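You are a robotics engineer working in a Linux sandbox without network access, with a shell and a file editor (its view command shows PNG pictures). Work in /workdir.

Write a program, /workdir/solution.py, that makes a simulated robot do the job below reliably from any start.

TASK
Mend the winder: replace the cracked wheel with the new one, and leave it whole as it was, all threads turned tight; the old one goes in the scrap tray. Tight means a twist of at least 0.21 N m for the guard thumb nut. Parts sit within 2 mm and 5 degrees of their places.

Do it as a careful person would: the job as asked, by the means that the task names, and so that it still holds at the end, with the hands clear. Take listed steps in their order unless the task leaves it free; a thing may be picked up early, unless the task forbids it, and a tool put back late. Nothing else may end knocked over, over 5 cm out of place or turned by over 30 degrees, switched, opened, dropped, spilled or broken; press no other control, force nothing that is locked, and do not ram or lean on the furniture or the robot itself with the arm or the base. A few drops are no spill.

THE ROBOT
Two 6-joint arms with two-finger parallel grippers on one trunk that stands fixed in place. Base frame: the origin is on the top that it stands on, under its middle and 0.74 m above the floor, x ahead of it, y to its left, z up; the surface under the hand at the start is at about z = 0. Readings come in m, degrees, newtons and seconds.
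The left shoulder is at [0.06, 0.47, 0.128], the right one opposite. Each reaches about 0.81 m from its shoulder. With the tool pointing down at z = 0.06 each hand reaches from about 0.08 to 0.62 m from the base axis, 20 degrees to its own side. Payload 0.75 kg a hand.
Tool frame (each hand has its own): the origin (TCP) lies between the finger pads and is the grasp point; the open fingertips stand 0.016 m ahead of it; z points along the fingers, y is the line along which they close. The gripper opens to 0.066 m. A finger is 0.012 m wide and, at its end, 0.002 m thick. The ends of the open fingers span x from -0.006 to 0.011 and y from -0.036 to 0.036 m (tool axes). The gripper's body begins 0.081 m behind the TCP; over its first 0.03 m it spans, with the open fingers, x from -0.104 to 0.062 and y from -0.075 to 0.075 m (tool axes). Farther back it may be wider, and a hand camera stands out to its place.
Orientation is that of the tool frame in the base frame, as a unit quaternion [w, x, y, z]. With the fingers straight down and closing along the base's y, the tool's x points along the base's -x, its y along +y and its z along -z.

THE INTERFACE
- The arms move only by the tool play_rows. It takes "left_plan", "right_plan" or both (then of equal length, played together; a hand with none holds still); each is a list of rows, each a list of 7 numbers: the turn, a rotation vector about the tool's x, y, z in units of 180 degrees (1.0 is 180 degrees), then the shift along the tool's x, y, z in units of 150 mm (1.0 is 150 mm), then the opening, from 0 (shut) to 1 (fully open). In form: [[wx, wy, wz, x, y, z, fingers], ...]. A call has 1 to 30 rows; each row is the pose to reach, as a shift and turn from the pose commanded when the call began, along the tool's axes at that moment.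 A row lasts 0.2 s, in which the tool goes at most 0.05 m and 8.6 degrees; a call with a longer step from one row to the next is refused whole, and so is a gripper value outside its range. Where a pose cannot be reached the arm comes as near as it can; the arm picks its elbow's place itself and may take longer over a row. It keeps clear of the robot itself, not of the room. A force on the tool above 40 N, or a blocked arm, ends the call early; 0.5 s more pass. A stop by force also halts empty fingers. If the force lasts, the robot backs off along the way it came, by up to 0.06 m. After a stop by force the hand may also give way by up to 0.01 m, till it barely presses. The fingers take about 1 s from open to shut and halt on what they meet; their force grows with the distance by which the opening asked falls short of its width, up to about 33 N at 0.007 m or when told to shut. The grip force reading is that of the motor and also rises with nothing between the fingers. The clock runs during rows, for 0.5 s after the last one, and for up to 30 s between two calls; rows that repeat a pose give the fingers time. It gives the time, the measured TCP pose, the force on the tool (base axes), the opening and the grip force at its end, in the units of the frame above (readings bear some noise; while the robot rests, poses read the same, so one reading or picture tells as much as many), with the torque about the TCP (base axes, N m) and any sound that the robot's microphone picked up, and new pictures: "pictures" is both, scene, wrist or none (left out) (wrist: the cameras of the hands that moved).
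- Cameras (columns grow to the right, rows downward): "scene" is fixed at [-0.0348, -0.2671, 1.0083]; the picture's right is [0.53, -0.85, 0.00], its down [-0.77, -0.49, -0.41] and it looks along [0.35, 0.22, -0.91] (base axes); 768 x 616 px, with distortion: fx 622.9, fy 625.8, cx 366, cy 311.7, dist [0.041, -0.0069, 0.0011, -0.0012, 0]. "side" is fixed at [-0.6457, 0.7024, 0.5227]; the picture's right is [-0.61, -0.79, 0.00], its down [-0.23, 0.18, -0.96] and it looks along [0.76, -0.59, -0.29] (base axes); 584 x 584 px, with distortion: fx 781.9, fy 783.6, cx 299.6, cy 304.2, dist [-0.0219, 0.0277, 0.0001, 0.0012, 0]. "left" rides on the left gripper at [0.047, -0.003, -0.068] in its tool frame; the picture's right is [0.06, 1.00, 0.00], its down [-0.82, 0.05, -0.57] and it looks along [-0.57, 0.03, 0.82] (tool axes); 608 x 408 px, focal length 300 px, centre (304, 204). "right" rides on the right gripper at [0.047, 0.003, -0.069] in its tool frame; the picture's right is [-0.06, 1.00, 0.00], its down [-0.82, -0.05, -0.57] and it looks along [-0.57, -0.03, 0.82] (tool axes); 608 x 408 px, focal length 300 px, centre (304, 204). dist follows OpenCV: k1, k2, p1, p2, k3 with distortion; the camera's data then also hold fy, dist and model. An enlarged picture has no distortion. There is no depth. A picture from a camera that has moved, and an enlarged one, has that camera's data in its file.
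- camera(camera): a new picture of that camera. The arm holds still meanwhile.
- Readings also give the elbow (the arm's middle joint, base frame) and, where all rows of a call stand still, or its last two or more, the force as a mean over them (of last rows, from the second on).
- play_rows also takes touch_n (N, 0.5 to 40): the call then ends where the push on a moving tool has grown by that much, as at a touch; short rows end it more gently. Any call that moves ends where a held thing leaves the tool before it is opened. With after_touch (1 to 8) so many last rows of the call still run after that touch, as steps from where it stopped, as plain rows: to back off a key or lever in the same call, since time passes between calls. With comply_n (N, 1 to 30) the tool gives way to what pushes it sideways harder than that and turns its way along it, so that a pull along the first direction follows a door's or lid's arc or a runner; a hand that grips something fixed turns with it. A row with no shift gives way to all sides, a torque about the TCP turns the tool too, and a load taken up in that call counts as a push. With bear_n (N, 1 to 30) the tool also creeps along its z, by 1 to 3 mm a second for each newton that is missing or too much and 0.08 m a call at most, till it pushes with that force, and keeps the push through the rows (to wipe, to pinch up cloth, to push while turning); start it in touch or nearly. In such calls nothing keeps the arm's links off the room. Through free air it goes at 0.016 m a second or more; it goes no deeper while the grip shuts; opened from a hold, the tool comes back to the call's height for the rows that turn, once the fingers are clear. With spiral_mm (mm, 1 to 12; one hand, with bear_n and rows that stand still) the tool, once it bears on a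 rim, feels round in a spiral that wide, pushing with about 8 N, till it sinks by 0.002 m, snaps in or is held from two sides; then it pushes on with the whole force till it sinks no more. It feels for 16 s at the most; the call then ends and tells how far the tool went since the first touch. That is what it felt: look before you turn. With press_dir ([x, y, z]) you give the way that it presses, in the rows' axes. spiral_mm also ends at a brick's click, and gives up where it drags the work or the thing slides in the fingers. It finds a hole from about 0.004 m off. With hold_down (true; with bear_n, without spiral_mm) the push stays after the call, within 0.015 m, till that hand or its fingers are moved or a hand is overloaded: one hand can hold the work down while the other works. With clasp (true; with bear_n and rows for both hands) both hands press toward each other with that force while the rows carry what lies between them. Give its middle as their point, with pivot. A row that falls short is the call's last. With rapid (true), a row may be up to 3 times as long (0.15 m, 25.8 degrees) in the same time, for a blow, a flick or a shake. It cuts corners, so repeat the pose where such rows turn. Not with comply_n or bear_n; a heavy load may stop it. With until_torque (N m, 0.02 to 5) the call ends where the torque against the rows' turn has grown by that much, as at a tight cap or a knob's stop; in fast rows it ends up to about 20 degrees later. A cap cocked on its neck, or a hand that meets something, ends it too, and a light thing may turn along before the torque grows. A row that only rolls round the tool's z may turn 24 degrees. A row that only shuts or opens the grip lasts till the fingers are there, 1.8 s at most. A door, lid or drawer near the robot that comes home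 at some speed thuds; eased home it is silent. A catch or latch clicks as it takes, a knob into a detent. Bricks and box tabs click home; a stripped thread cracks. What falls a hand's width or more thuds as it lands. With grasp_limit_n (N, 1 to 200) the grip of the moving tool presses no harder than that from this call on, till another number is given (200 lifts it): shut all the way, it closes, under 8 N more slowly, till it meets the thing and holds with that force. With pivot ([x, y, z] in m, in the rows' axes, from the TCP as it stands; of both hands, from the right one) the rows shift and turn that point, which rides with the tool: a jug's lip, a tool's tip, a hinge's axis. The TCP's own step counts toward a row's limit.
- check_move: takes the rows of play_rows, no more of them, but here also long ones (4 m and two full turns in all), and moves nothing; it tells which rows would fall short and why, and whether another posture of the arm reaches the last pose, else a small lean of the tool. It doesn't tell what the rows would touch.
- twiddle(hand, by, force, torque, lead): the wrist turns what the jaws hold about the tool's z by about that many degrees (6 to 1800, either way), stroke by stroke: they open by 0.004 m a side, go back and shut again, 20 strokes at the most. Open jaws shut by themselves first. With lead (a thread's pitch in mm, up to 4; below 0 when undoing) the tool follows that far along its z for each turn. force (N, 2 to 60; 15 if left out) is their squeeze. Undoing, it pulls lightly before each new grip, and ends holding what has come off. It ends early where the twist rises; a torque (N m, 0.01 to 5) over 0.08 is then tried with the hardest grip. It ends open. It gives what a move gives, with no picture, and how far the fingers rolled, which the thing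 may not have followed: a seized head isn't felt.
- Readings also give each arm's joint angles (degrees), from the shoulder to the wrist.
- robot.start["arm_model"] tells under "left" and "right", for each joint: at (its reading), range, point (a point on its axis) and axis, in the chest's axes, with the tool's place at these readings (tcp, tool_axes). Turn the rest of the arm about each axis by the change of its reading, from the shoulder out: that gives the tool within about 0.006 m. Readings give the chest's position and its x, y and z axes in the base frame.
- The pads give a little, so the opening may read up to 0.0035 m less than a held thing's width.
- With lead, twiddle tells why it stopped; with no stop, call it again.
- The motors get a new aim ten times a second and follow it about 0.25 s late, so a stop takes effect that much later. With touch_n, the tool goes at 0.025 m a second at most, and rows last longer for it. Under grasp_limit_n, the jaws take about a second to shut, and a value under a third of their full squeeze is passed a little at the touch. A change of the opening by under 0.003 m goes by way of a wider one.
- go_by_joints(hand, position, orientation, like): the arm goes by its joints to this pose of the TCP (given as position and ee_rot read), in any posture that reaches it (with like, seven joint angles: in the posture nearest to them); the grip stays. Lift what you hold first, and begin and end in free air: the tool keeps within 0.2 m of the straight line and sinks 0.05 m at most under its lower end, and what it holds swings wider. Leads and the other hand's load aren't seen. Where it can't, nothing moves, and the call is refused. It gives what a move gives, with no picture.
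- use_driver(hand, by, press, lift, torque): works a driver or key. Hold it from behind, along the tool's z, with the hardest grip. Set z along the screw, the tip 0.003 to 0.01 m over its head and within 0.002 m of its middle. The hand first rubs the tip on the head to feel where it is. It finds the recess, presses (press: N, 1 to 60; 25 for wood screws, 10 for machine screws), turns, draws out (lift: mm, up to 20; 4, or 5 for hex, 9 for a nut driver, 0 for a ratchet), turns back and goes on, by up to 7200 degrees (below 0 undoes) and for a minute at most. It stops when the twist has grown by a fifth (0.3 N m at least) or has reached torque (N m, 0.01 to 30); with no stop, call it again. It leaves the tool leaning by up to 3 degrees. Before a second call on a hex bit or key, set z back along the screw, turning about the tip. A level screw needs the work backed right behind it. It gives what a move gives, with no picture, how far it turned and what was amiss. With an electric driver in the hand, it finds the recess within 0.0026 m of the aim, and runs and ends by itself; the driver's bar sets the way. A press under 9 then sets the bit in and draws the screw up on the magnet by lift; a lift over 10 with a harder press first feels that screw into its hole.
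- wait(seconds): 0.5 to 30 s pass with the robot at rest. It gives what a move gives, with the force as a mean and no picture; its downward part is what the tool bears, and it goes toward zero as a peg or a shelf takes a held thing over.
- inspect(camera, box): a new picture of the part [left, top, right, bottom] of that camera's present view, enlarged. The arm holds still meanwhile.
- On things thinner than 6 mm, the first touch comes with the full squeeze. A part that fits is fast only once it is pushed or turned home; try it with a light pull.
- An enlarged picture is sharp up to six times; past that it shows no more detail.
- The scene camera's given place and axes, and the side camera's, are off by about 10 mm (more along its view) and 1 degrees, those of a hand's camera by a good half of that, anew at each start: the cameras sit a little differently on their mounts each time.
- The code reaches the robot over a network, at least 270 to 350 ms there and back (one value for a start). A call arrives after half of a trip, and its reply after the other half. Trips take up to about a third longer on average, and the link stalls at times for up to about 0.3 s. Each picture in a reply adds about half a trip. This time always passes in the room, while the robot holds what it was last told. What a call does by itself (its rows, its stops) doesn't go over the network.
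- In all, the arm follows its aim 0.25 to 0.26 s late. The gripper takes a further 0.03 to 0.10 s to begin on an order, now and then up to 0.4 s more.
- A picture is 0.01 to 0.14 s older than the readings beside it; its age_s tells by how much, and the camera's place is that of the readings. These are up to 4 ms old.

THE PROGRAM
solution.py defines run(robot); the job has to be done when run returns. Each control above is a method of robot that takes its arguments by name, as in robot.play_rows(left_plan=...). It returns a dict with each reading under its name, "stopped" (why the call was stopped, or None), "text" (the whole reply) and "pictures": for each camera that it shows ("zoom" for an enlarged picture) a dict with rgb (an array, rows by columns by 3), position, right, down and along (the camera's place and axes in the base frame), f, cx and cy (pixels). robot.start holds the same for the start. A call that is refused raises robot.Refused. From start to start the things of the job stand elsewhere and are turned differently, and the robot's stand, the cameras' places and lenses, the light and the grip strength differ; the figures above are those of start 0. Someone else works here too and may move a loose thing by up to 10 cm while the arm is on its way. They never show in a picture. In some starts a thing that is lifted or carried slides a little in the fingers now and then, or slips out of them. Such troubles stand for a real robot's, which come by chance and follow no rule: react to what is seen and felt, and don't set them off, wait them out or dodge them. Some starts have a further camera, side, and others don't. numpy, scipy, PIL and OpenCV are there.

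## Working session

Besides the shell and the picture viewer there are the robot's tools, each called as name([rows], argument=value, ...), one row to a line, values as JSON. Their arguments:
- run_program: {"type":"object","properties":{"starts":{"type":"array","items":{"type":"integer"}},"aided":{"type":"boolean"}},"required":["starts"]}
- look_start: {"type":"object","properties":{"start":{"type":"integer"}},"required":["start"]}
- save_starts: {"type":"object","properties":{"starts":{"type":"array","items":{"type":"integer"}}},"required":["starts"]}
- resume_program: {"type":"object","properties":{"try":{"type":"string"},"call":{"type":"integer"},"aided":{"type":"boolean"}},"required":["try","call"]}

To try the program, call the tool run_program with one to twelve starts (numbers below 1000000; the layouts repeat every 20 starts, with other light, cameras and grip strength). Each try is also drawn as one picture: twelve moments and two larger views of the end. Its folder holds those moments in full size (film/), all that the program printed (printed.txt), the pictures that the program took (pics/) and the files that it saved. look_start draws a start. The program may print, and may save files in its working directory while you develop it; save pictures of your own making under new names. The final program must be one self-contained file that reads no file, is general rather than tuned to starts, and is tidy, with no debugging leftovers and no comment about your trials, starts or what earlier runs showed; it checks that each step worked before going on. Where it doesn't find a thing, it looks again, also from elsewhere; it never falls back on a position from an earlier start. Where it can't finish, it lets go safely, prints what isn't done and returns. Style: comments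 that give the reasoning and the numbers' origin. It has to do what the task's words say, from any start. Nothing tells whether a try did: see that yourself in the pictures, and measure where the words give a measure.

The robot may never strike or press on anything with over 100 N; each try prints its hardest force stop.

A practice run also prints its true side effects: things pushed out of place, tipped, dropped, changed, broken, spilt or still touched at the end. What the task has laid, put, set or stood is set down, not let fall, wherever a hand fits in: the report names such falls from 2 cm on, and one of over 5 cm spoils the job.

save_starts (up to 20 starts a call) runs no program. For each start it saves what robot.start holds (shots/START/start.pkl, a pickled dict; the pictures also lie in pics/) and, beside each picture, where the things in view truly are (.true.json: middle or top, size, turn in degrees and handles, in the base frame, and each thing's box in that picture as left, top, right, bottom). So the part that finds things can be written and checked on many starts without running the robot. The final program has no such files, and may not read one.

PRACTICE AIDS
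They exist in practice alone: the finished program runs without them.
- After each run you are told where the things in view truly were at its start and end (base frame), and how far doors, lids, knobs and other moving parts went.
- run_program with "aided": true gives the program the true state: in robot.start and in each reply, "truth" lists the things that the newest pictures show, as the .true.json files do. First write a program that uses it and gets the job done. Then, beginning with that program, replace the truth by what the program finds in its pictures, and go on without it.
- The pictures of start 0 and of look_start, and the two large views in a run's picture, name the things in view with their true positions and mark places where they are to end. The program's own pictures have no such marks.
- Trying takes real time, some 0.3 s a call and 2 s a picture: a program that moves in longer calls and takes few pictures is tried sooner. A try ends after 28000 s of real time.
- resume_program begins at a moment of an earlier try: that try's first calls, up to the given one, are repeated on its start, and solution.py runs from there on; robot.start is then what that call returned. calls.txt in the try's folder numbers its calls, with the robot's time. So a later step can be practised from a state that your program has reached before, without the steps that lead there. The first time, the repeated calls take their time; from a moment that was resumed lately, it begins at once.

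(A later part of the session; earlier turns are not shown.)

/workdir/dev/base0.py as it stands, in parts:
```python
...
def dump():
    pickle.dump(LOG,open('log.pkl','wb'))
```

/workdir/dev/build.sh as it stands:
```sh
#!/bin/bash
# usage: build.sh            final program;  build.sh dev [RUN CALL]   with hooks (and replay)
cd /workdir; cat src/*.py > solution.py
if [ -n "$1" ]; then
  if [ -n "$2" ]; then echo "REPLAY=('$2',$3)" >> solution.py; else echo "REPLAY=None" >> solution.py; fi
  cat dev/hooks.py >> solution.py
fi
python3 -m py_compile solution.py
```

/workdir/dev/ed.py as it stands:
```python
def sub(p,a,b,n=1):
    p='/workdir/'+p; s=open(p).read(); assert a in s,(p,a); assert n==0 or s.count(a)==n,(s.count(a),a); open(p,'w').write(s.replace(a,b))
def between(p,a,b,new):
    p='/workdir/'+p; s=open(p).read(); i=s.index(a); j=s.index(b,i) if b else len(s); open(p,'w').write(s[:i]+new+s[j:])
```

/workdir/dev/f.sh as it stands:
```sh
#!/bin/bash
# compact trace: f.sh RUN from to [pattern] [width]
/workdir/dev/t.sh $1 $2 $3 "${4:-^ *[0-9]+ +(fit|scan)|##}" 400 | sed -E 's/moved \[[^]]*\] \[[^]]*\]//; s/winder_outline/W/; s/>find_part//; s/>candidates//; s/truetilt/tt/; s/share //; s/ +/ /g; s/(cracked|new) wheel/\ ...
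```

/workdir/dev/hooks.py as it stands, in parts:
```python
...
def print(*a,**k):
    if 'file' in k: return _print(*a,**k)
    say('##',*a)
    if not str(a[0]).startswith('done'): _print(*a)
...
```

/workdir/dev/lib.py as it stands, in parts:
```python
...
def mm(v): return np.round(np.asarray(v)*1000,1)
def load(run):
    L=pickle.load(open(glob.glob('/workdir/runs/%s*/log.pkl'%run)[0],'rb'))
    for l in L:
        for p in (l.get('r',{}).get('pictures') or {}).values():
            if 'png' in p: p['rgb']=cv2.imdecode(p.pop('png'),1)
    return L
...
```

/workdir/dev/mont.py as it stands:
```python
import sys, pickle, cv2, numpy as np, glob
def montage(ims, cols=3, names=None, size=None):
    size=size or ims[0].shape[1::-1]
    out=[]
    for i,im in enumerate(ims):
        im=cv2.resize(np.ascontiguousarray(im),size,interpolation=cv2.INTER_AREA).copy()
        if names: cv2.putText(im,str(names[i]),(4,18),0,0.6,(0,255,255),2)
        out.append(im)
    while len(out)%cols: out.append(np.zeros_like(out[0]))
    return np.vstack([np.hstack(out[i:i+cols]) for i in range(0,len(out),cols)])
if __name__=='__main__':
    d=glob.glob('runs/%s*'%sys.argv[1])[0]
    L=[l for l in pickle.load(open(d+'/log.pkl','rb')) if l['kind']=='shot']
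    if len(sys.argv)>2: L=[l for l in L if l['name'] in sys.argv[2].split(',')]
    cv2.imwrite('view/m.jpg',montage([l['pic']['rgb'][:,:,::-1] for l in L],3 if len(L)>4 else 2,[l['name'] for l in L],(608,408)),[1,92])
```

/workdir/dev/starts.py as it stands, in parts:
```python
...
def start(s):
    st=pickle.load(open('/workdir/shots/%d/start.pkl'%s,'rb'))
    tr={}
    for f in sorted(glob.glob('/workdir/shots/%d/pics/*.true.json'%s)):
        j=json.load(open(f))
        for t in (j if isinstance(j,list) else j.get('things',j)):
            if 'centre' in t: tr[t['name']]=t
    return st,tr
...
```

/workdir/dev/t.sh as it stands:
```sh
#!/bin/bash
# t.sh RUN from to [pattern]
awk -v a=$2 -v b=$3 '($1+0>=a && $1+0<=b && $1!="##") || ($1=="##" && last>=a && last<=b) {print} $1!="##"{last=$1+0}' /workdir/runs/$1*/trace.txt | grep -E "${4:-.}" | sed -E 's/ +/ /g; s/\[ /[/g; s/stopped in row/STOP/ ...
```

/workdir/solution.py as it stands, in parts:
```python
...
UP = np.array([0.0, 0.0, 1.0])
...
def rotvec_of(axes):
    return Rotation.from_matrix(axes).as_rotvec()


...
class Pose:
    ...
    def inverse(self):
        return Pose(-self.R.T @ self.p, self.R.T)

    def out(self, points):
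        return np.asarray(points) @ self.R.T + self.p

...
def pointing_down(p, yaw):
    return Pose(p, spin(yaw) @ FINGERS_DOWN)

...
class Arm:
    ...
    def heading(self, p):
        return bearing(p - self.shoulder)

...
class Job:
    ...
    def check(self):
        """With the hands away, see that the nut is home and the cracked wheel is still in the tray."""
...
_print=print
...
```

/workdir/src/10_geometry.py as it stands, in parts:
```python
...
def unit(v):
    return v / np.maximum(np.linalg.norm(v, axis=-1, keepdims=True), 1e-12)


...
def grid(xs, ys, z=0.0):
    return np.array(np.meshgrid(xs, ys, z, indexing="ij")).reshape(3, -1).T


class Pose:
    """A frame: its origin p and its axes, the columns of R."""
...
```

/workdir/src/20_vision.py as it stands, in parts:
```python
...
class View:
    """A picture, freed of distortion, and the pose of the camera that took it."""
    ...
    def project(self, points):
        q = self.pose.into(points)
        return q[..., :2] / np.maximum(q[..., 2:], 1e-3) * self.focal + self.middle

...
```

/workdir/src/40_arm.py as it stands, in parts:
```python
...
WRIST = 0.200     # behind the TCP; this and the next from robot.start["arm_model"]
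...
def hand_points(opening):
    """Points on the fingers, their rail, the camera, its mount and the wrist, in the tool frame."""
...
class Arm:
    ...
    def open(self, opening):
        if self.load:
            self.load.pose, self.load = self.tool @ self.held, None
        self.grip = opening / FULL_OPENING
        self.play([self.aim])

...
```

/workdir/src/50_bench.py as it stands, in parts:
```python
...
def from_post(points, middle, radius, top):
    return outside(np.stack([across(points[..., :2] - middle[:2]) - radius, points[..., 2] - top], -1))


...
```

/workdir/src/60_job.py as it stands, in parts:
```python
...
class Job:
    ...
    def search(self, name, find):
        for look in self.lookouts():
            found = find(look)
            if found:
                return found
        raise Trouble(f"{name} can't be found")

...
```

```bash
cd /workdir && python3 - <<'E'
import pickle,glob,re,collections
C=collections.Counter(); ex={}
for d in sorted(glob.glob('runs/01[5678]*')):
    L=pickle.load(open(d+'/log.pkl','rb'))
    for l in L[1:]:
        if l['call']!='play_rows': continue
        for line in l['r']['text'].split('\n'):
            if re.match(r'^(left|right)_|^chest|^time',line) or not line: continue
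            k=re.sub(r'-?[\d.]+','N',line)[:260]
            C[k]+=1; ex.setdefault(k,(d[5:],l['n'],line))
for k,c in C.most_common(): print(c,ex[k][:2],ex[k][2][:330])
E
ls runs/017_start12/pics | head -80 | tr '\n' ' '
```

```text
2323 ('015_start0', 1) left joints allow a turn about the tool's z of: [180.0, -160.0]
1201 ('015_start0', 2) right joints allow a turn about the tool's z of: [160.0, -180.0]
107 ('015_start0', 73) stopped in row 6 (left hand): the force on the tool changed by as much as was asked; the commanded pose now lies on the row's line, as far along as the tool got
42 ('016_start0', 195) stopped in row 6 (right hand): the force on the tool changed by as much as was asked; the commanded pose now lies on the row's line, as far along as the tool got
42 ('017_start15', 225) left hand out of reach, approached as far as the arm can: row 18 (row 18: the arm would meet the robot's body; short by 0.004 m and 0.0 degrees)
37 ('017_start17', 84) right hand out of reach, approached as far as the arm can: row 12 (row 12: the arm would meet the robot's body; short by 0.004 m and 2.0 degrees)
22 ('017_start15', 321) right hand out of reach, approached as far as the arm can: row 6 (row 6: joint 5 at its end (1 is at the shoulder); short by 0.002 m and 8.0 degrees)
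3 ('017_start15', 171) the right upper arm leant on something, up to 20 N
2 ('016_start0', 363) stopped in row 2 (left hand): the torque grew by the amount asked; the commanded pose is now the measured one
2 ('016_start5', 398) stopped in row 9 (left hand): the held thing left the tool; the commanded pose is now the measured one
2 ('017_start14', 383) stopped in row 14 (right hand): the torque grew by the amount asked; the commanded pose is now the measured one
2 ('017_start15', 299) left hand out of reach, approached as far as the arm can: row 7 (row 7: the arm is stretched; short by 0.002 m and 4.0 degrees)
1 ('017_start15', 281) left hand out of reach, approached as far as the arm can: row 7 (row 7: joint 6 at its end (1 is at the shoulder); short by 0.007 m and 6.0 degrees)
1 ('017_start17', 147) stops so far: 1, the hardest at 42 N
1 ('017_start17', 147) stopped in row 19 (right hand): the force on the tool passed its limit at 42 N (the readings are from after the stop); the commanded pose is now the measured one
000_left.json 000_left.png 000_right.json 000_right.png 000_scene.json 000_scene.png 000_side.json 000_side.png 004_scene.json 004_scene.png 005_scene.json 005_scene.png 006_scene.json 006_scene.png 007_zoom.json 007_zoom.png 012_left.json 012_left.png 013_left.json 013_left.png 014_left.json 014_left.png 018_left.json 018_left.png 019_zoom.json 019_zoom.png 023_zoom.json 023_zoom.png 040_zoom.json 040_zoom.png 052_zoom.json 052_zoom.png 058_zoom.json 058_zoom.png 072_zoom.json 072_zoom.png 085_zoom.json 085_zoom.png 091_zoom.json 091_zoom.png 103_zoom.json 103_zoom.png 113_zoom.json 113_zoom.png 117_left.json 117_left.png 118_zoom.json 118_zoom.png 119_zoom.json 119_zoom.png 121_zoom.json 121_zoom.png 122_zoom.json 122_zoom.png 123_scene.json 123_scene.png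 124_zoom.json 124_zoom.png 125_zoom.json 125_zoom.png 126_zoom.json 126_zoom.png 127_zoom.json 127_zoom.png 130_scene.json 130_scene.png 131_zoom.json 131_zoom.png 132_zoom.json 132_zoom.png 133_zoom.json 133_zoom.png 134_zoom.json 134_zoom.png 136_left.json 136_left.png 137_zoom.json 137_zoom.png 138_zoom.json 138_zoom.png 
```

```bash
cd /workdir && grep -n 'leant' -r runs/01[5678]*/trace.txt | head -3; python3 - <<'E'
import pickle,glob,numpy as np
L=pickle.load(open('runs/017_start15/log.pkl','rb'))
for l in L[1:]:
    if l['call']=='play_rows' and 'leant' in l['r']['text']:
        r=l['r']; print(l['n'],l['where'],[x for x in r['text'].split('\n') if 'leant' in x], r['right_position'],r['right_joint angles'] if 'right_joint angles' in r else [k for k in r],r['right_elbow'], r['left_position'])
E
dev/f.sh 017_start15 160 180 . 150
```

```text
runs/017_start15/trace.txt:180: 171 r   283 park>travel>go 27 p 101.1 -498.5 311.7 lag -1 5 6 F -3.3 -1.1 -4.9 M 0.01 o 54.8  the right upper arm leant on something, up to 20 N
runs/017_start7/trace.txt:183: 173 r   274 park>travel>go 27 p 91.3 -502.2 311.1 lag -2 5 7 F -1.9 -1.1 -3.7 M -0.01 o 54.8  the right upper arm leant on something, up to 21 N
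runs/018_start7/trace.txt:183: 173 r   274 park>travel>go 27 p 91.3 -502.2 311.1 lag -2 5 7 F -1.9 -1.1 -3.7 M -0.01 o 54.8  the right upper arm leant on something, up to 21 N
171 park>travel>go ['the right upper arm leant on something, up to 20 N'] [0.2426, -0.4101, 0.3172] [22.8, -29.8, 0.0, 100.6, -4.6, 107.5, 19.6] [-0.0293, -0.5084, 0.4174] [0.2479, 0.4311, 0.3061]
 160 scan scrap>find_tray [1.0, 0.8]
 160 fit bring>scrap>find_tray tray_outline 0.63 
 161 fit scrap>put_down>measure_load cracked 0.80 at [-43.5 -238.6 114. ] tilt 1.1 ERR [6.5 1.4 -1.5] tt 1 held [0.3 -0.1 4.2]
 162 r 266 put_down>travel>go 7 p -17.9 -239.9 54.4 lag -2 0 7 F 0.4 0.8 1.9 M -0.02 o 37.0 
 163 r 267 put_down>lower>nudge 2 p -17.2 -239.5 48.8 lag 0 1 2 F -0.2 0.0 1.8 M 0.02 o 37.0 
 164 r 268 put_down>lower>nudge 2 p -17.5 -238.6 43.3 lag -2 2 1 F -0.2 1.5 2.2 M -0.02 o 37.0 
 165 r 270 put_down>lower>nudge 2 p -18.1 -238.1 38.5 lag -3 2 1 F -0.1 0.7 1.7 M 0.04 o 37.0 
 166 r 271 put_down>lower>nudge 1 p -18.5 -238.7 33.2 lag -3 1 0 F -0.2 0.5 2.7 M -0.02 o 37.0 
 167 r 273 put_down>sink>shift 8 p -18.9 -237.4 19.3 lag -3 1 0 F 0.4 1.4 1.5 M -0.02 o 37.0 STOP 6 the force on the tool changed by as much as was as
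 168 r 274 scrap>put_down>open 1 p -19.0 -239.4 19.2 lag -2 0 0 F 0.2 0.4 -0.3 M -0.07 o 54.8 
 169 r 276 put_down>rise>go 6 p -17.9 -244.6 75.2 lag -2 2 0 F -0.7 0.4 -3.9 M 0.06 o 54.8 
 170 fit scrap>see>confirm cracked 0.78 at [-17.4 -238.2 15.8] tilt 0.2 ERR [4.6 0.8 -1.7] tt 0
## done: put the cracked in the tray
 171 r 283 park>travel>go 27 p 101.1 -498.5 311.7 lag -1 5 6 F -3.3 -1.1 -4.9 M 0.01 o 54.8 the right upper arm leant on something, up to 20 N
 172 l 284 bring>pick>open 1 p 107.2 361.7 307.0 lag -3 1 6 F -1.2 0.2 -0.3 M 0.03 o 66.2 
 173 l 290 pick>travel>go 23 p 10.3 192.6 71.3 lag -4 0 3 F 0.3 0.2 2.2 M -0.02 o 66.2 
 174 fit pick>see>confirm new 0.88 at [7.8 199.8 14.3] tilt 0.3 ERR [2.8 1.8 0.8] tt 0
 175 l 292 pick>grasp>open 1 p 10.1 192.8 70.9 lag -3 5 -2 F 0.5 -1.9 1.1 M 0.02 o 55.3 
 176 l 293 grasp>centre>nudge 2 p 9.1 198.2 69.6 lag -3 5 -2 F 1.9 -3.9 -1.3 M 0.02 o 55.3 
 177 l 294 grasp>centre>nudge 1 p 7.8 200.9 69.1 lag -4 7 0 F 2.6 -4.5 -0.3 M 0.02 o 55.3 
 178 l 295 grasp>lower>nudge 2 p 8.2 199.9 66.0 lag -4 5 0 F 0.7 -0.6 3.5 M 0.01 o 55.3 
 179 l 296 grasp>lower>nudge 2 p 7.1 199.1 60.7 lag -4 5 -3 F 0.4 -0.4 2.4 M -0.01 o 55.3 
 180 l 298 grasp>lower>nudge 2 p 8.1 199.7 55.2 lag -4 6 -4 F 0.8 -0.5 3.2 M -0.01 o 55.3 
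```

```bash
cd /workdir && python3 - <<'E'
import cv2,numpy as np,glob
fs=sorted(glob.glob('runs/017_start12/pics/*_zoom.png'))
sel=[f for f in fs if int(f.split('/')[-1][:3])>=113][:20]
ims=[cv2.resize(cv2.imread(f),(300,220)) for f in sel]
for im,f in zip(ims,sel): cv2.putText(im,f.split('/')[-1][:3],(5,20),0,0.6,(0,255,0),2)
while len(ims)%5: ims.append(np.zeros_like(ims[0]))
cv2.imwrite('view/m.jpg',np.vstack([np.hstack(ims[i:i+5]) for i in range(0,len(ims),5)]))
E
```

```text
(no output)
```

View /workdir/view/m.jpg

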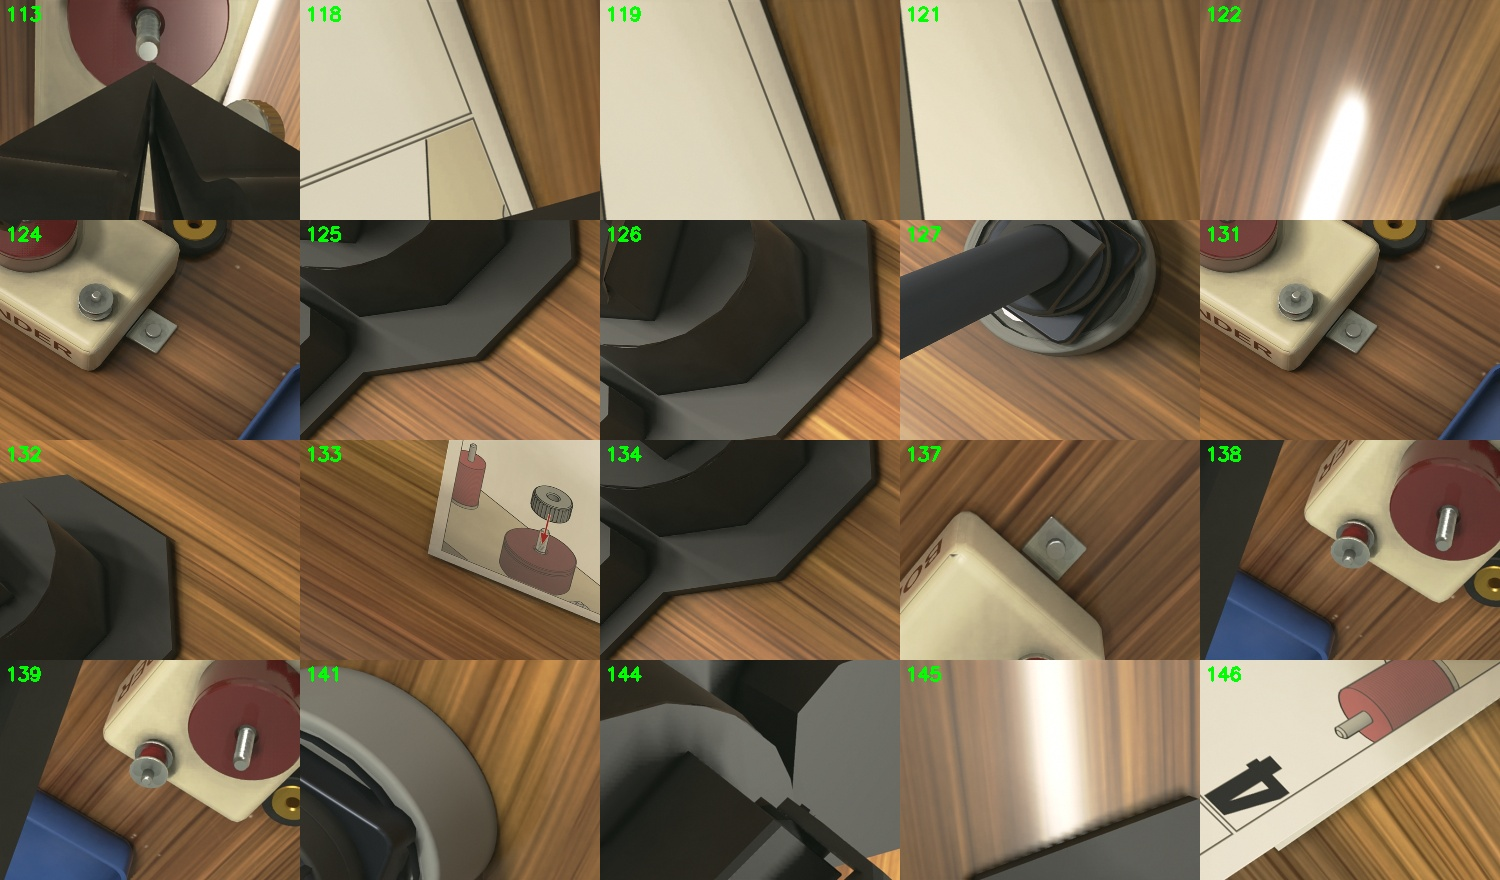

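```bash
cd /workdir && ls runs/017_start15/film | head -20; ls shots | tr '\n' ' '; python3 - <<'E'
import cv2,numpy as np,glob
fs=[f for s in (0,7,15,1,2,3,4,5,6,8,9,10) for f in glob.glob('shots/%d/pics/000_side.png'%s)]
print(fs)
ims=[cv2.imread(f) for f in fs[:3]]
cv2.imwrite('view/m.jpg',np.hstack([cv2.resize(i,(600,600)) for i in ims]))
E
```

```text
00_0s.png
01_18s.png
02_43s.png
03_79s.png
04_105s.png
05_133s.png
06_168s.png
07_215s.png
08_267s.png
09_351s.png
10_420s.png
11_498s.png
0 1 10 11 12 13 14 15 16 17 18 19 2 3 33 4 40 41 42 43 44 45 46 47 48 49 5 50 51 52 53 54 55 56 57 58 6 60 61 62 63 64 65 66 67 68 69 7 70 71 72 73 74 75 76 77 78 79 8 9 ['shots/0/pics/000_side.png', 'shots/7/pics/000_side.png', 'shots/15/pics/000_side.png', 'shots/1/pics/000_side.png', 'shots/2/pics/000_side.png', 'shots/3/pics/000_side.png', 'shots/4/pics/000_side.png', 'shots/5/pics/000_side.png', 'shots/6/pics/000_side.png', 'shots/8/pics/000_side.png', 'shots/9/pics/000_side.png', 'shots/10/pics/000_side.png']
```

View /workdir/view/m.jpg

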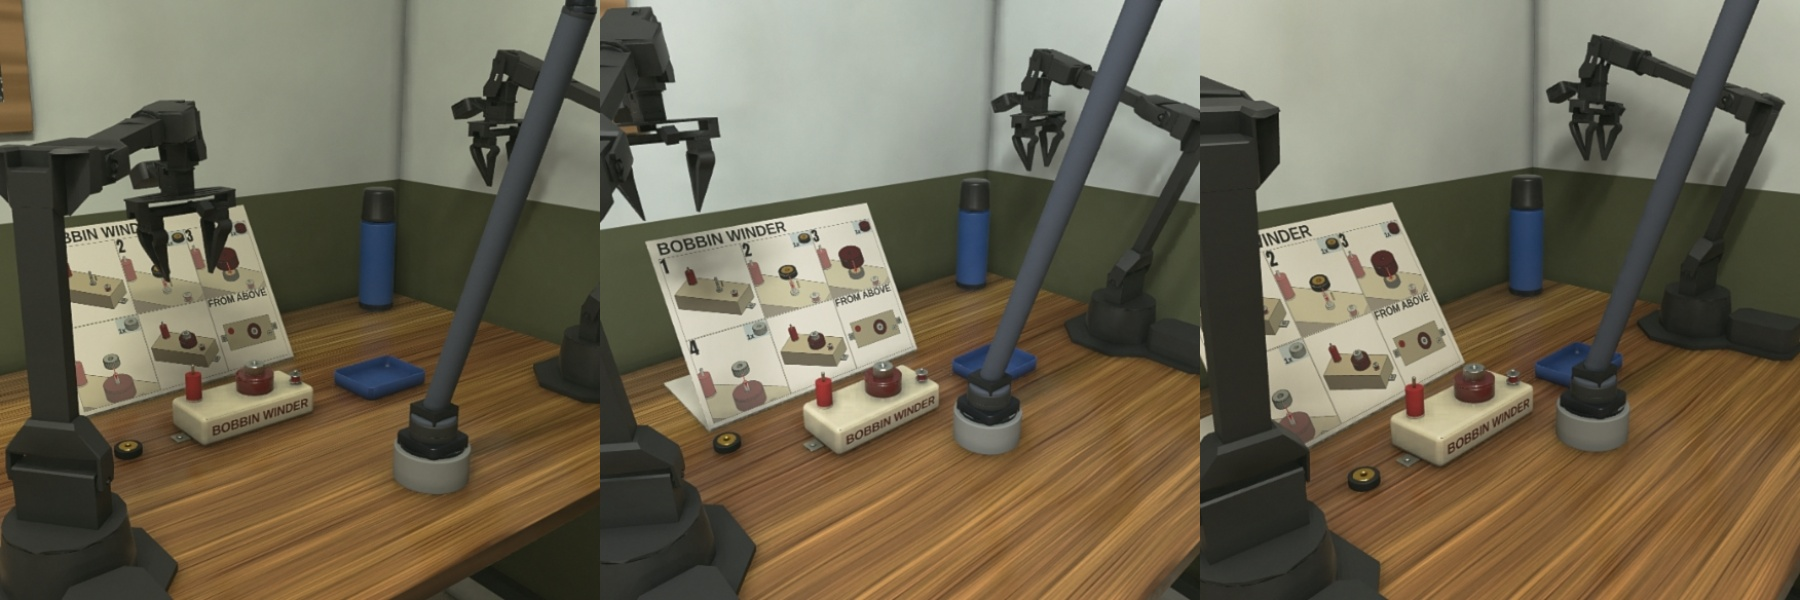

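View /workdir/runs/017_start7/film.png

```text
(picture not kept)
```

```bash
cd /workdir && python3 - <<'E'
import pickle,numpy as np
for s in range(20):
    r=pickle.load(open('shots/%d/start.pkl'%s,'rb')); print(s,np.round(r['pictures']['scene']['position'],2),end='; ')
print(); print(r['arm_model']['left'])
E
cat > dev/exp8.py <<'E'

def run(robot):
    job=Job(robot); out=[]
    rng=np.random.default_rng(0)
    for arm in job.arms:
        sg=np.sign(arm.shoulder[1])
        for k in range(110):
            a=rng.uniform(-35,120); z=rng.choice([0.015,0.06,0.12,0.2]); yaw=rng.uniform(-150,150)
            u=np.array([np.cos(np.radians(a)),sg*np.sin(np.radians(a)),0])
            ps=[u*r+UP*z for r in np.arange(0.26,0.02,-0.01)]
            poses=[pointing_down(p,arm.heading(ps[0])+yaw) for p in ps]
            first=pointing_down((0.27,sg*0.25,0.25),arm.heading(np.array([0.27,sg*0.25,0]))+yaw/2)
            aims=[first]+poses
            steps=[arm.aim.inverse()@x for x in aims]
            rows=[[*(rotvec_of(s.R)/np.pi).tolist(),*(s.p/0.15).tolist(),1.0] for s in steps]
            try: r=robot.check_move(**{arm.side+'_plan':rows})
            except robot.Refused as e: r={'text':'REFUSED '+str(e)}
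            out.append((arm.side,[(x.p,x.R) for x in aims],{k:v for k,v in r.items() if k!='pictures'}))
            if k<2: _print(r)
    pickle.dump(out,open('check.pkl','wb'))
E
dev/build.sh dev; cat dev/exp8.py >> solution.py
```

```text
0 [-0.03 -0.27  1.01]; 1 [0.06 0.25 1.32]; 2 [-0.04 -0.14  1.05]; 3 [0.08 0.08 0.96]; 4 [-0.22 -0.34  1.27]; 5 [-0.12 -0.08  0.91]; 6 [0.01 0.19 0.93]; 7 [-0.16 -0.03  1.07]; 8 [-0.17 -0.11  0.92]; 9 [-0.08 -0.02  1.05]; 10 [0.28 0.09 0.95]; 11 [-0.07 -0.04  0.98]; 12 [ 0.01 -0.16  0.91]; 13 [-0.14  0.05  0.96]; 14 [-0.16 -0.48  1.28]; 15 [-0.31 -0.26  1.41]; 16 [-0.16  0.08  1.1 ]; 17 [ 0.06 -0.03  1.  ]; 18 [ 0.04 -0.01  1.12]; 19 [-0.05  0.22  0.97]; 
{'at': [53.81, 28.5, 0.0, 44.05, 0.01, 108.49, 53.4], 'range': [[-175.0, 175.0], [-104.0, 70.0], [0.0, 0.0], [2.0, 178.0], [-175.0, 175.0], [-105.0, 126.0], [-175.0, 175.0]], 'point': [[0.06, 0.47, -0.048], [0.06, 0.47, 0.0], [0.06, 0.47, 0.0], [0.1754, 0.3122, 0.2352], [0.2881, 0.1582, 0.2952], [0.3444, 0.0812, 0.3252], [0.3433, 0.0827, 0.2205]], 'axis': [[0.0, 0.0, -1.0], [0.8071, 0.5904, 0.0], [0.0, 0.0, 0.0], [0.8071, 0.5904, 0.0], [-0.5633, 0.77, -0.2998], [0.8071, 0.5904, -0.0002], [0.0109, -0.0145, 0.9998]], 'slides': [False, False, False, False, False, False, False], 'tcp': [0.3423, 0.0841, 0.1255], 'tool_axes': [[-0.9999, 0.0064, 0.0102], [0.0065, 0.9999, 0.0144], [-0.0101, 0.0145, -0.9998]]}
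```

run_program(starts=[7], aided=true)

```text
start 7: the program ran to its end; ended at 67 s after 220 calls; force stops 0; side effects: none; picture: runs/019_start7/film.png
truly, at the start (base frame, m): new wheel middle [0.226, 0.306, 0.007], turned -112.0 degrees; wheel guard middle [0.145, 0.08, 0.059], turned -90.0 degrees; guard thumb nut middle [0.145, 0.08, 0.079], turned -90.0 degrees; scrap tray top [0.125, -0.16, 0.004], turned -90.0 degrees; flask cup middle [0.465, -0.46, 0.232], turned -90.0 degrees; vacuum flask middle [0.465, -0.46, 0.127], turned -90.0 degrees; leaflet middle [0.372, 0.101, 0.133], turned -90.0 degrees
truly, at the end (base frame, m): new wheel middle [0.226, 0.306, 0.007], turned -112.0 degrees; wheel guard middle [0.145, 0.08, 0.059], turned -90.0 degrees; guard thumb nut middle [0.145, 0.08, 0.079], turned -90.0 degrees; scrap tray top [0.125, -0.16, 0.004], turned -90.0 degrees; flask cup middle [0.465, -0.46, 0.232], turned -90.0 degrees; vacuum flask middle [0.465, -0.46, 0.127], turned -90.0 degrees; leaflet middle [0.372, 0.101, 0.133], turned -90.0 degrees
m here)", 'truth': [{'name': 'new wheel', 'centre': [0.226, 0.306, 0.007], 'size': [0.038, 0.038, 0.013], 'yaw': -112.0, 'tilt': 0, 'foot_top_z': [0.0, 0.013]}, {'name': 'wheel guard', 'centre': [0.145, 0.08, 0.059], 'size': [0.056, 0.056, 0.026], 'yaw': -90.0, 'tilt': 0, 'foot_top_z': [0.046, 0.072]}, {'name': 'guard thumb nut', 'centre': [0.145, 0.08, 0.079], 'size': [0.029, 0.029, 0.015], 'yaw': -90.0, 'tilt': 0, 'foot_top_z': [0.072, 0.087]}, {'name': 'scrap tray', 'top': [0.125, -0.16, 0.004], 'size': [0.116, 0.086], 'yaw': -90.0}, {'name': 'flask cup', 'centre': [0.465, -0.46, 0.232], 'size': [0.074, 0.072, 0.066], 'yaw': -90.0, 'tilt': 0, 'foot_top_z':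 [0.199, 0.265]}, {'name': 'vacuum flask', 'centre': [0.465, -0.46, 0.127], 'size': [0.076, 0.076, 0.253], 'yaw': -90.0, 'tilt': 0, 'foot_top_z': [0.0, 0.253]}, {'name': 'leaflet', 'centre': [0.372, 0.101, 0.133], 'size': [0.42, 0.193, 0.265], 'yaw': -90.0, 'tilt': 0, 'foot_top_z': [0.0, 0.265]}], 'pictures': {}}
{'stopped': None, 'text': 'right hand would fall short: row 2, 3, 4, 5, 6, 7, 8, 9, 10, 11, 12, 13, 14, 15, 16, 17, 18, 19, 20, 21, 22, 23, 24, 25 (row 2: joint 6 at its end (1 is at the shoulder); short by 0.061 m and 32.0 degrees; no clear posture reaches the last pose from here)', 'right hand would fall short': 'row 2, 3, 4, 5, 6, 7, 8, 9, 10, 11, 12, 13, 14, 15, 16, 17, 18, 19, 20, 21, 22, 23, 24, 25 (row 2: joint 6 at its end (1 is at the shoulder); short by 0.061 m and 32.0 degrees; no clear posture reaches the last pose from here)', 'truth': [{'name': 'new wheel', 'centre': [0.226, 0.306, 0.007], 'size': [0.038, 0.038, 0.013], 'yaw': -112.0, 'tilt': 0, 'foot_top_z': [0.0, 0.013]}, {'name': 'wheel guard', 'centre': [0.145, 0.08, 0.059], 'size': [0.056, 0.056, 0.026], 'yaw': -90.0, 'tilt': 0, 'foot_top_z': [0.046, 0.072]}, {'name': 'guard thumb nut', 'centre': [0.145, 0.08, 0.079], 'size': [0.029, 0.029, 0.015], 'yaw': -90.0, 'tilt': 0, 'foot_top_z': [0.072, 0.087]}, {'name': 'scrap tray', 'top': [0.125, -0.16, 0.004], 'size': [0.116, 0.086], 'yaw': -90.0}, {'name': 'flask cup', 'centre': [0.465, -0.46, 0.232], 'size': [0.074, 0.072, 0.066], 'yaw': -90.0, 'tilt': 0, 'foot_top_z': [0.199, 0.265]}, {'name': 'vacuum flask', 'centre': [0.465, -0.46, 0.127], 'size': [0.076, 0.076, 0.253], 'yaw': -90.0, 'tilt': 0, 'foot_top_z': [0.0, 0.253]}, {'name': 'leaflet', 'centre': [0.372, 0.101, 0.133], 'size': [0.42, 0.193, 0.265], 'yaw': -90.0, 'tilt': 0, 'foot_top_z':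 [0.0, 0.265]}], 'pictures': {}}
```

```bash
cd /workdir && sed -i 's/            if k<2: _print(r)//' dev/exp8.py && sed -i "s/{k:v for k,v in r.items() if k!='pictures'}/r['text']/" dev/exp8.py && python3 - <<'E'
import sys; sys.path.insert(0,'dev')
from ed import *
sub('dev/exp8.py',"first=pointing_down((0.27,sg*0.25,0.25),arm.heading(np.array([0.27,sg*0.25,0]))+yaw/2)","first=pointing_down((0.27,sg*0.25,0.25),arm.heading(ps[0])+yaw/2)")
sub('dev/exp8.py',"yaw=rng.uniform(-150,150)","yaw=rng.uniform(-140,140)")
sub('dev/exp8.py',"range(110)","range(150)")
E
dev/build.sh dev; cat dev/exp8.py >> solution.py
python3 - <<'E'
import pickle,re,collections
D=pickle.load(open('/workdir/runs/019_start7/check.pkl','rb'))
C=collections.Counter(re.sub(r'-?[\d.]+(, \d+)*','N',d[2]['text']) for d in D)
for k,c in C.most_common(): print(c,k[:200])
E
```

```text
55 right hand would fall short: row N (row N: the arm would meet the robot's body; short by N m and N degrees; no clear posture reaches the last pose from here)
52 left hand would fall short: row N (row N: the arm would meet the robot's body; short by N m and N degrees; no clear posture reaches the last pose from here)
22 left hand would fall short: row N (row N: joint N at its end (N is at the shoulder); short by N m and N degrees; no clear posture reaches the last pose from here)
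21 right hand would fall short: row N (row N: joint N at its end (N is at the shoulder); short by N m and N degrees; no clear posture reaches the last pose from here)
18 right hand would fall short: row N (row N: the arm would meet the robot's body; short by N m and N degrees; no clear posture reaches the last pose from here; it does with the tool turned by [NNN] degr
12 every row is in reach
7 left hand would fall short: row N (row N: the arm would meet the robot's body; short by N m and N degrees; no clear posture reaches the last pose from here; it does with the tool turned by [NNN] degre
6 left hand would fall short: row N (row N: the arm would meet the robot's body; short by N m and N degrees; no clear posture reaches the last pose from here; it does with the tool turned by [N, NN] deg
4 left hand would fall short: row N (row N: the arm is stretched; short by N m and N degrees; no clear posture reaches the last pose from here)
4 right hand would fall short: row N (row N: the arm would meet the robot's body; short by N m and N degrees; no clear posture reaches the last pose from here; it does with the tool turned by [N, NN] de
4 right hand would fall short: row N (row N: the arm is stretched; short by N m and N degrees; no clear posture reaches the last pose from here)
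3 left hand would fall short: row N (row N: joint N at its end (N is at the shoulder); short by N m and N degrees; no clear posture reaches the last pose from here; it does with the tool turned by [NNN]
3 right hand would fall short: row N (row N: joint N at its end (N is at the shoulder); short by N m and N degrees; no clear posture reaches the last pose from here; it does with the tool turned by [NNN
2 left hand would fall short: row N (row N: the arm is stretched; short by N m and N degrees; another posture of the arm reaches the last pose)
2 left hand would fall short: row N (row N: joint N at its end (N is at the shoulder); short by N m and N degrees; another posture of the arm reaches the last pose)
1 left hand would fall short: row N (row N: joint N at its end (N is at the shoulder); short by N m and N degrees; no clear posture reaches the last pose from here; it does with the tool turned by [N, N
1 left hand would fall short: row N (row N: the arm is stretched; short by N m and N degrees; no clear posture reaches the last pose from here; it does with the tool turned by [NNN] degrees about the ba
1 right hand would fall short: row N (row N: joint N at its end (N is at the shoulder); short by N m and N degrees; another posture of the arm reaches the last pose)
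1 right hand would fall short: row N (row N: the arm is stretched; short by N m and N degrees; another posture of the arm reaches the last pose)
1 right hand would fall short: row N (row N: the arm is stretched; short by N m and N degrees; no clear posture reaches the last pose from here; it does with the tool turned by [NNN] degrees about the b
```

run_program(starts=[10,6,17])

```text
start 10: the program ran to its end; ended at 99 s after 300 calls; force stops 0; side effects: none; picture: runs/020_start10/film.png
truly, at the start (base frame, m): new wheel middle [0.151, -0.029, 0.007], turned 154.0 degrees; wheel guard middle [0.245, 0.03, 0.059], turned -90.0 degrees; guard thumb nut middle [0.245, 0.03, 0.079], turned -90.0 degrees; scrap tray top [0.225, -0.21, 0.004], turned -90.0 degrees; leaflet middle [0.504, -0.057, 0.133], turned -91.0 degrees; scrap tray middle [0.225, -0.21, 0.013], turned -90.0 degrees; flask cup middle [0.565, -0.51, 0.232], turned -90.0 degrees
truly, at the end (base frame, m): new wheel middle [0.151, -0.029, 0.007], turned 154.0 degrees; wheel guard middle [0.245, 0.03, 0.059], turned -90.0 degrees; guard thumb nut middle [0.245, 0.03, 0.079], turned -90.0 degrees; scrap tray top [0.225, -0.21, 0.004], turned -90.0 degrees; leaflet middle [0.504, -0.057, 0.133], turned -91.0 degrees; scrap tray middle [0.225, -0.21, 0.013], turned -90.0 degrees; flask cup middle [0.565, -0.51, 0.232], turned -90.0 degrees

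start 6: the program ran to its end; ended at 92 s after 300 calls; force stops 0; side effects: none; picture: runs/020_start6/film.png
truly, at the start (base frame, m): new wheel middle [0.317, -0.029, 0.007], turned -109.0 degrees; wheel guard middle [0.195, 0.03, 0.059], turned -90.0 degrees; guard thumb nut middle [0.195, 0.03, 0.079], turned -90.0 degrees; scrap tray top [0.175, -0.21, 0.004], turned -90.0 degrees; leaflet middle [0.475, 0.009, 0.133], turned -89.0 degrees; scrap tray middle [0.175, -0.21, 0.013], turned -90.0 degrees; flask cup middle [0.515, -0.51, 0.232], turned -90.0 degrees; vacuum flask middle [0.515, -0.51, 0.127], turned -90.0 degrees
truly, at the end (base frame, m): new wheel middle [0.317, -0.029, 0.007], turned -109.0 degrees; wheel guard middle [0.195, 0.03, 0.059], turned -90.0 degrees; guard thumb nut middle [0.195, 0.03, 0.079], turned -90.0 degrees; scrap tray top [0.175, -0.21, 0.004], turned -90.0 degrees; leaflet middle [0.475, 0.009, 0.133], turned -89.0 degrees; scrap tray middle [0.175, -0.21, 0.013], turned -90.0 degrees; flask cup middle [0.515, -0.51, 0.232], turned -90.0 degrees; vacuum flask middle [0.515, -0.51, 0.127], turned -90.0 degrees

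start 17: the program ran to its end; ended at 116 s after 300 calls; force stops 0; side effects: none; picture: runs/020_start17/film.png
truly, at the start (base frame, m): new wheel middle [0.289, 0.222, 0.007], turned -102.0 degrees; wheel guard middle [0.195, -0.02, 0.059], turned -90.0 degrees; guard thumb nut middle [0.195, -0.02, 0.079], turned -90.0 degrees; scrap tray top [0.175, -0.26, 0.004], turned -90.0 degrees; leaflet middle [0.371, -0.069, 0.133], turned -85.0 degrees; scrap tray middle [0.175, -0.26, 0.013], turned -90.0 degrees; flask cup middle [0.515, -0.56, 0.232], turned -90.0 degrees
truly, at the end (base frame, m): new wheel middle [0.289, 0.222, 0.007], turned -102.0 degrees; wheel guard middle [0.195, -0.02, 0.059], turned -90.0 degrees; guard thumb nut middle [0.195, -0.02, 0.079], turned -90.0 degrees; scrap tray top [0.175, -0.26, 0.004], turned -90.0 degrees; leaflet middle [0.371, -0.069, 0.133], turned -85.0 degrees; scrap tray middle [0.175, -0.26, 0.013], turned -90.0 degrees; flask cup middle [0.515, -0.56, 0.232], turned -90.0 degrees
```

```bash
cd /workdir && cat > dev/mast.py <<'E'
from lib import *
import re
from scipy.optimize import least_squares
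def elbow(S,W):
    d=W-S; L=np.linalg.norm(d); u=d/L; n=unit(UP-u*(u@UP)); a=(L*L+0.306**2-0.3**2)/(2*L)
    return S+u*a+n*np.sqrt(max(0.306**2-a*a,0))
def seg(P,a,b):
    t=np.clip((P-a)@(b-a)/((b-a)@(b-a)),0,1); return np.linalg.norm(P-a-t[:,None]*(b-a),axis=1)
for run,s in (('019_start7',7),('020_start10',10),('020_start6',6),('020_start17',17)):
    D=pickle.load(open('/workdir/runs/%s/check.pkl'%run,'rb')); st=load(run)[0]['r']; cam=np.array(st['pictures']['scene']['position'])
    cases=[]
    for side,aims,t in D:
        t=t if isinstance(t,str) else t['text']
        m=re.search(r"\(row (\d+): the arm would meet",t)
        if m and int(m[1])>2:
            k=int(m[1])-1; P=Pose((aims[k][0]+aims[k-1][0])/2,aims[k][1]); S=np.array([0.06,0.47 if side=='left' else -0.47,0.128]); W=P.out([0,0,-WRIST])
            cases.append((P,P.out(hand_points(0.066)),np.linspace(elbow(S,W),W,12)))
    def dist(x):
        a=np.array([0,0,x[3]]); b=np.array([x[0],x[1],cam[2]])
        return np.array([[seg(h,a,b).min(),seg(f,a,b).min(),from_post(h,(0,0),0.045,0.06).min()] for P,h,f in cases])
    def res(x):
        d=dist(x); return np.minimum(np.minimum(d[:,0],d[:,1]-x[4]),d[:,2]+x[5])-x[2]
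    x=least_squares(res,[cam[0],cam[1],0.04,0.1,0.02,0.03],loss='soft_l1',f_scale=0.005).x
    print(s,len(cases),'cam',cam,'fit',x,'res',mm(np.percentile(res(x),[0,5,50,95,100])))
    d=dist([cam[0]-0.03,cam[1],0,0.1]); 
    print('   simple: hand',mm(np.percentile(np.minimum(np.minimum(d[:,0],d[:,1]-0.02),d[:,2]+0.03),[0,5,50,95,100])), 'along',st['pictures']['scene']['along'])
E
python3 dev/mast.py
```

```text
Traceback (most recent call last):
  File "/workdir/dev/mast.py", line 10, in <module>
    D=pickle.load(open('/workdir/runs/%s/check.pkl'%run,'rb')); st=load(run)[0]['r']; cam=np.array(st['pictures']['scene']['position'])
                                                                   ~~~~^^^^^
  File "/workdir/dev/lib.py", line 7, in load
    L=pickle.load(open(glob.glob('/workdir/runs/%s*/log.pkl'%run)[0],'rb'))
                       ~~~~~~~~~~~~~~~~~~~~~~~~~~~~~~~~~~~~~~~~~~^^^
IndexError: list index out of range
```

```bash
cd /workdir && sed -i "s/st=load(run)\[0\]\['r'\]/st=pickle.load(open('shots\/%d\/start.pkl'%s,'rb'))/" dev/mast.py && python3 dev/mast.py
```

```text
7 142 cam [-0.1554 -0.0252  1.0728] fit [-0.1429  0.025   0.0134  0.0424  0.02    0.0142] res [-12.2  -7.9   0.4  10.3  31.3]
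   simple: hand [ 1.1  3.6 14.9 30.  49.7] along [ 0.3325 -0.0119 -0.943 ]
10 196 cam [0.2829 0.0886 0.9465] fit [ 0.3305  0.0755  0.0092  0.143  -0.0031  0.0103] res [-7.9 -6.9 -0.3 24.9 93.8]
   simple: hand [-16.1   1.4   9.4  41.1 109.4] along [-0.1448 -0.1639 -0.9758]
6 194 cam [0.0111 0.1889 0.9289] fit [-0.1709  0.0283  0.0132  0.0686 -0.0031  0.0147] res [-12.7  -9.3   0.9  11.4  24. ]
   simple: hand [-14.9   2.   12.2  33.1  91.9] along [ 0.1561 -0.309  -0.9382]
17 195 cam [ 0.0562 -0.0294  0.9964] fit [-0.0115 -0.0195  0.0098  0.0806 -0.0064  0.0108] res [-9.7 -7.5  0.1 20.2 62.3]
   simple: hand [ 0.1  2.  12.  34.7 79.6] along [ 0.0656 -0.0573 -0.9962]
```

```bash
cd /workdir && cat > dev/top.py <<'E'
from lib import *
import json
ims=[]
for s in range(20):
    st=pickle.load(open('shots/%d/start.pkl'%s,'rb')); v=View(st['pictures']['scene'])
    T=json.load(open('shots/%d/pics/000_scene.true.json'%s)); T=T if isinstance(T,list) else T['things'] if 'things' in T else list(T.values())[0]
    g=[t for t in T if 'guard' in t['name']]
    if not g: continue
    c=np.array(g[0]['centre']); xs=np.arange(0.55,-0.6,-0.004); ys=np.arange(0.75,-0.85,-0.004)
    P=grid(xs,ys).reshape(len(xs),len(ys),3)+[c[0],c[1],0]
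    im=cv2.remap(v.rgb,v.project(P).astype(np.float32),None,cv2.INTER_LINEAR)[:,:,::-1].astype(np.uint8).copy()
    for y in (-0.7,-0.6): u=int((0.75-y)/0.004); cv2.line(im,(u,0),(u,300),(0,255,0),1)
    cv2.putText(im,'%d %.3f %.2f'%(s,c[0],c[1]),(5,20),0,0.6,(0,255,255),2); ims.append(im)
while len(ims)%4: ims.append(np.zeros_like(ims[0]))
cv2.imwrite('view/m.jpg',np.vstack([np.hstack(ims[i:i+4]) for i in range(0,len(ims),4)]))
E
python3 dev/top.py
```

```text
(no output)
```

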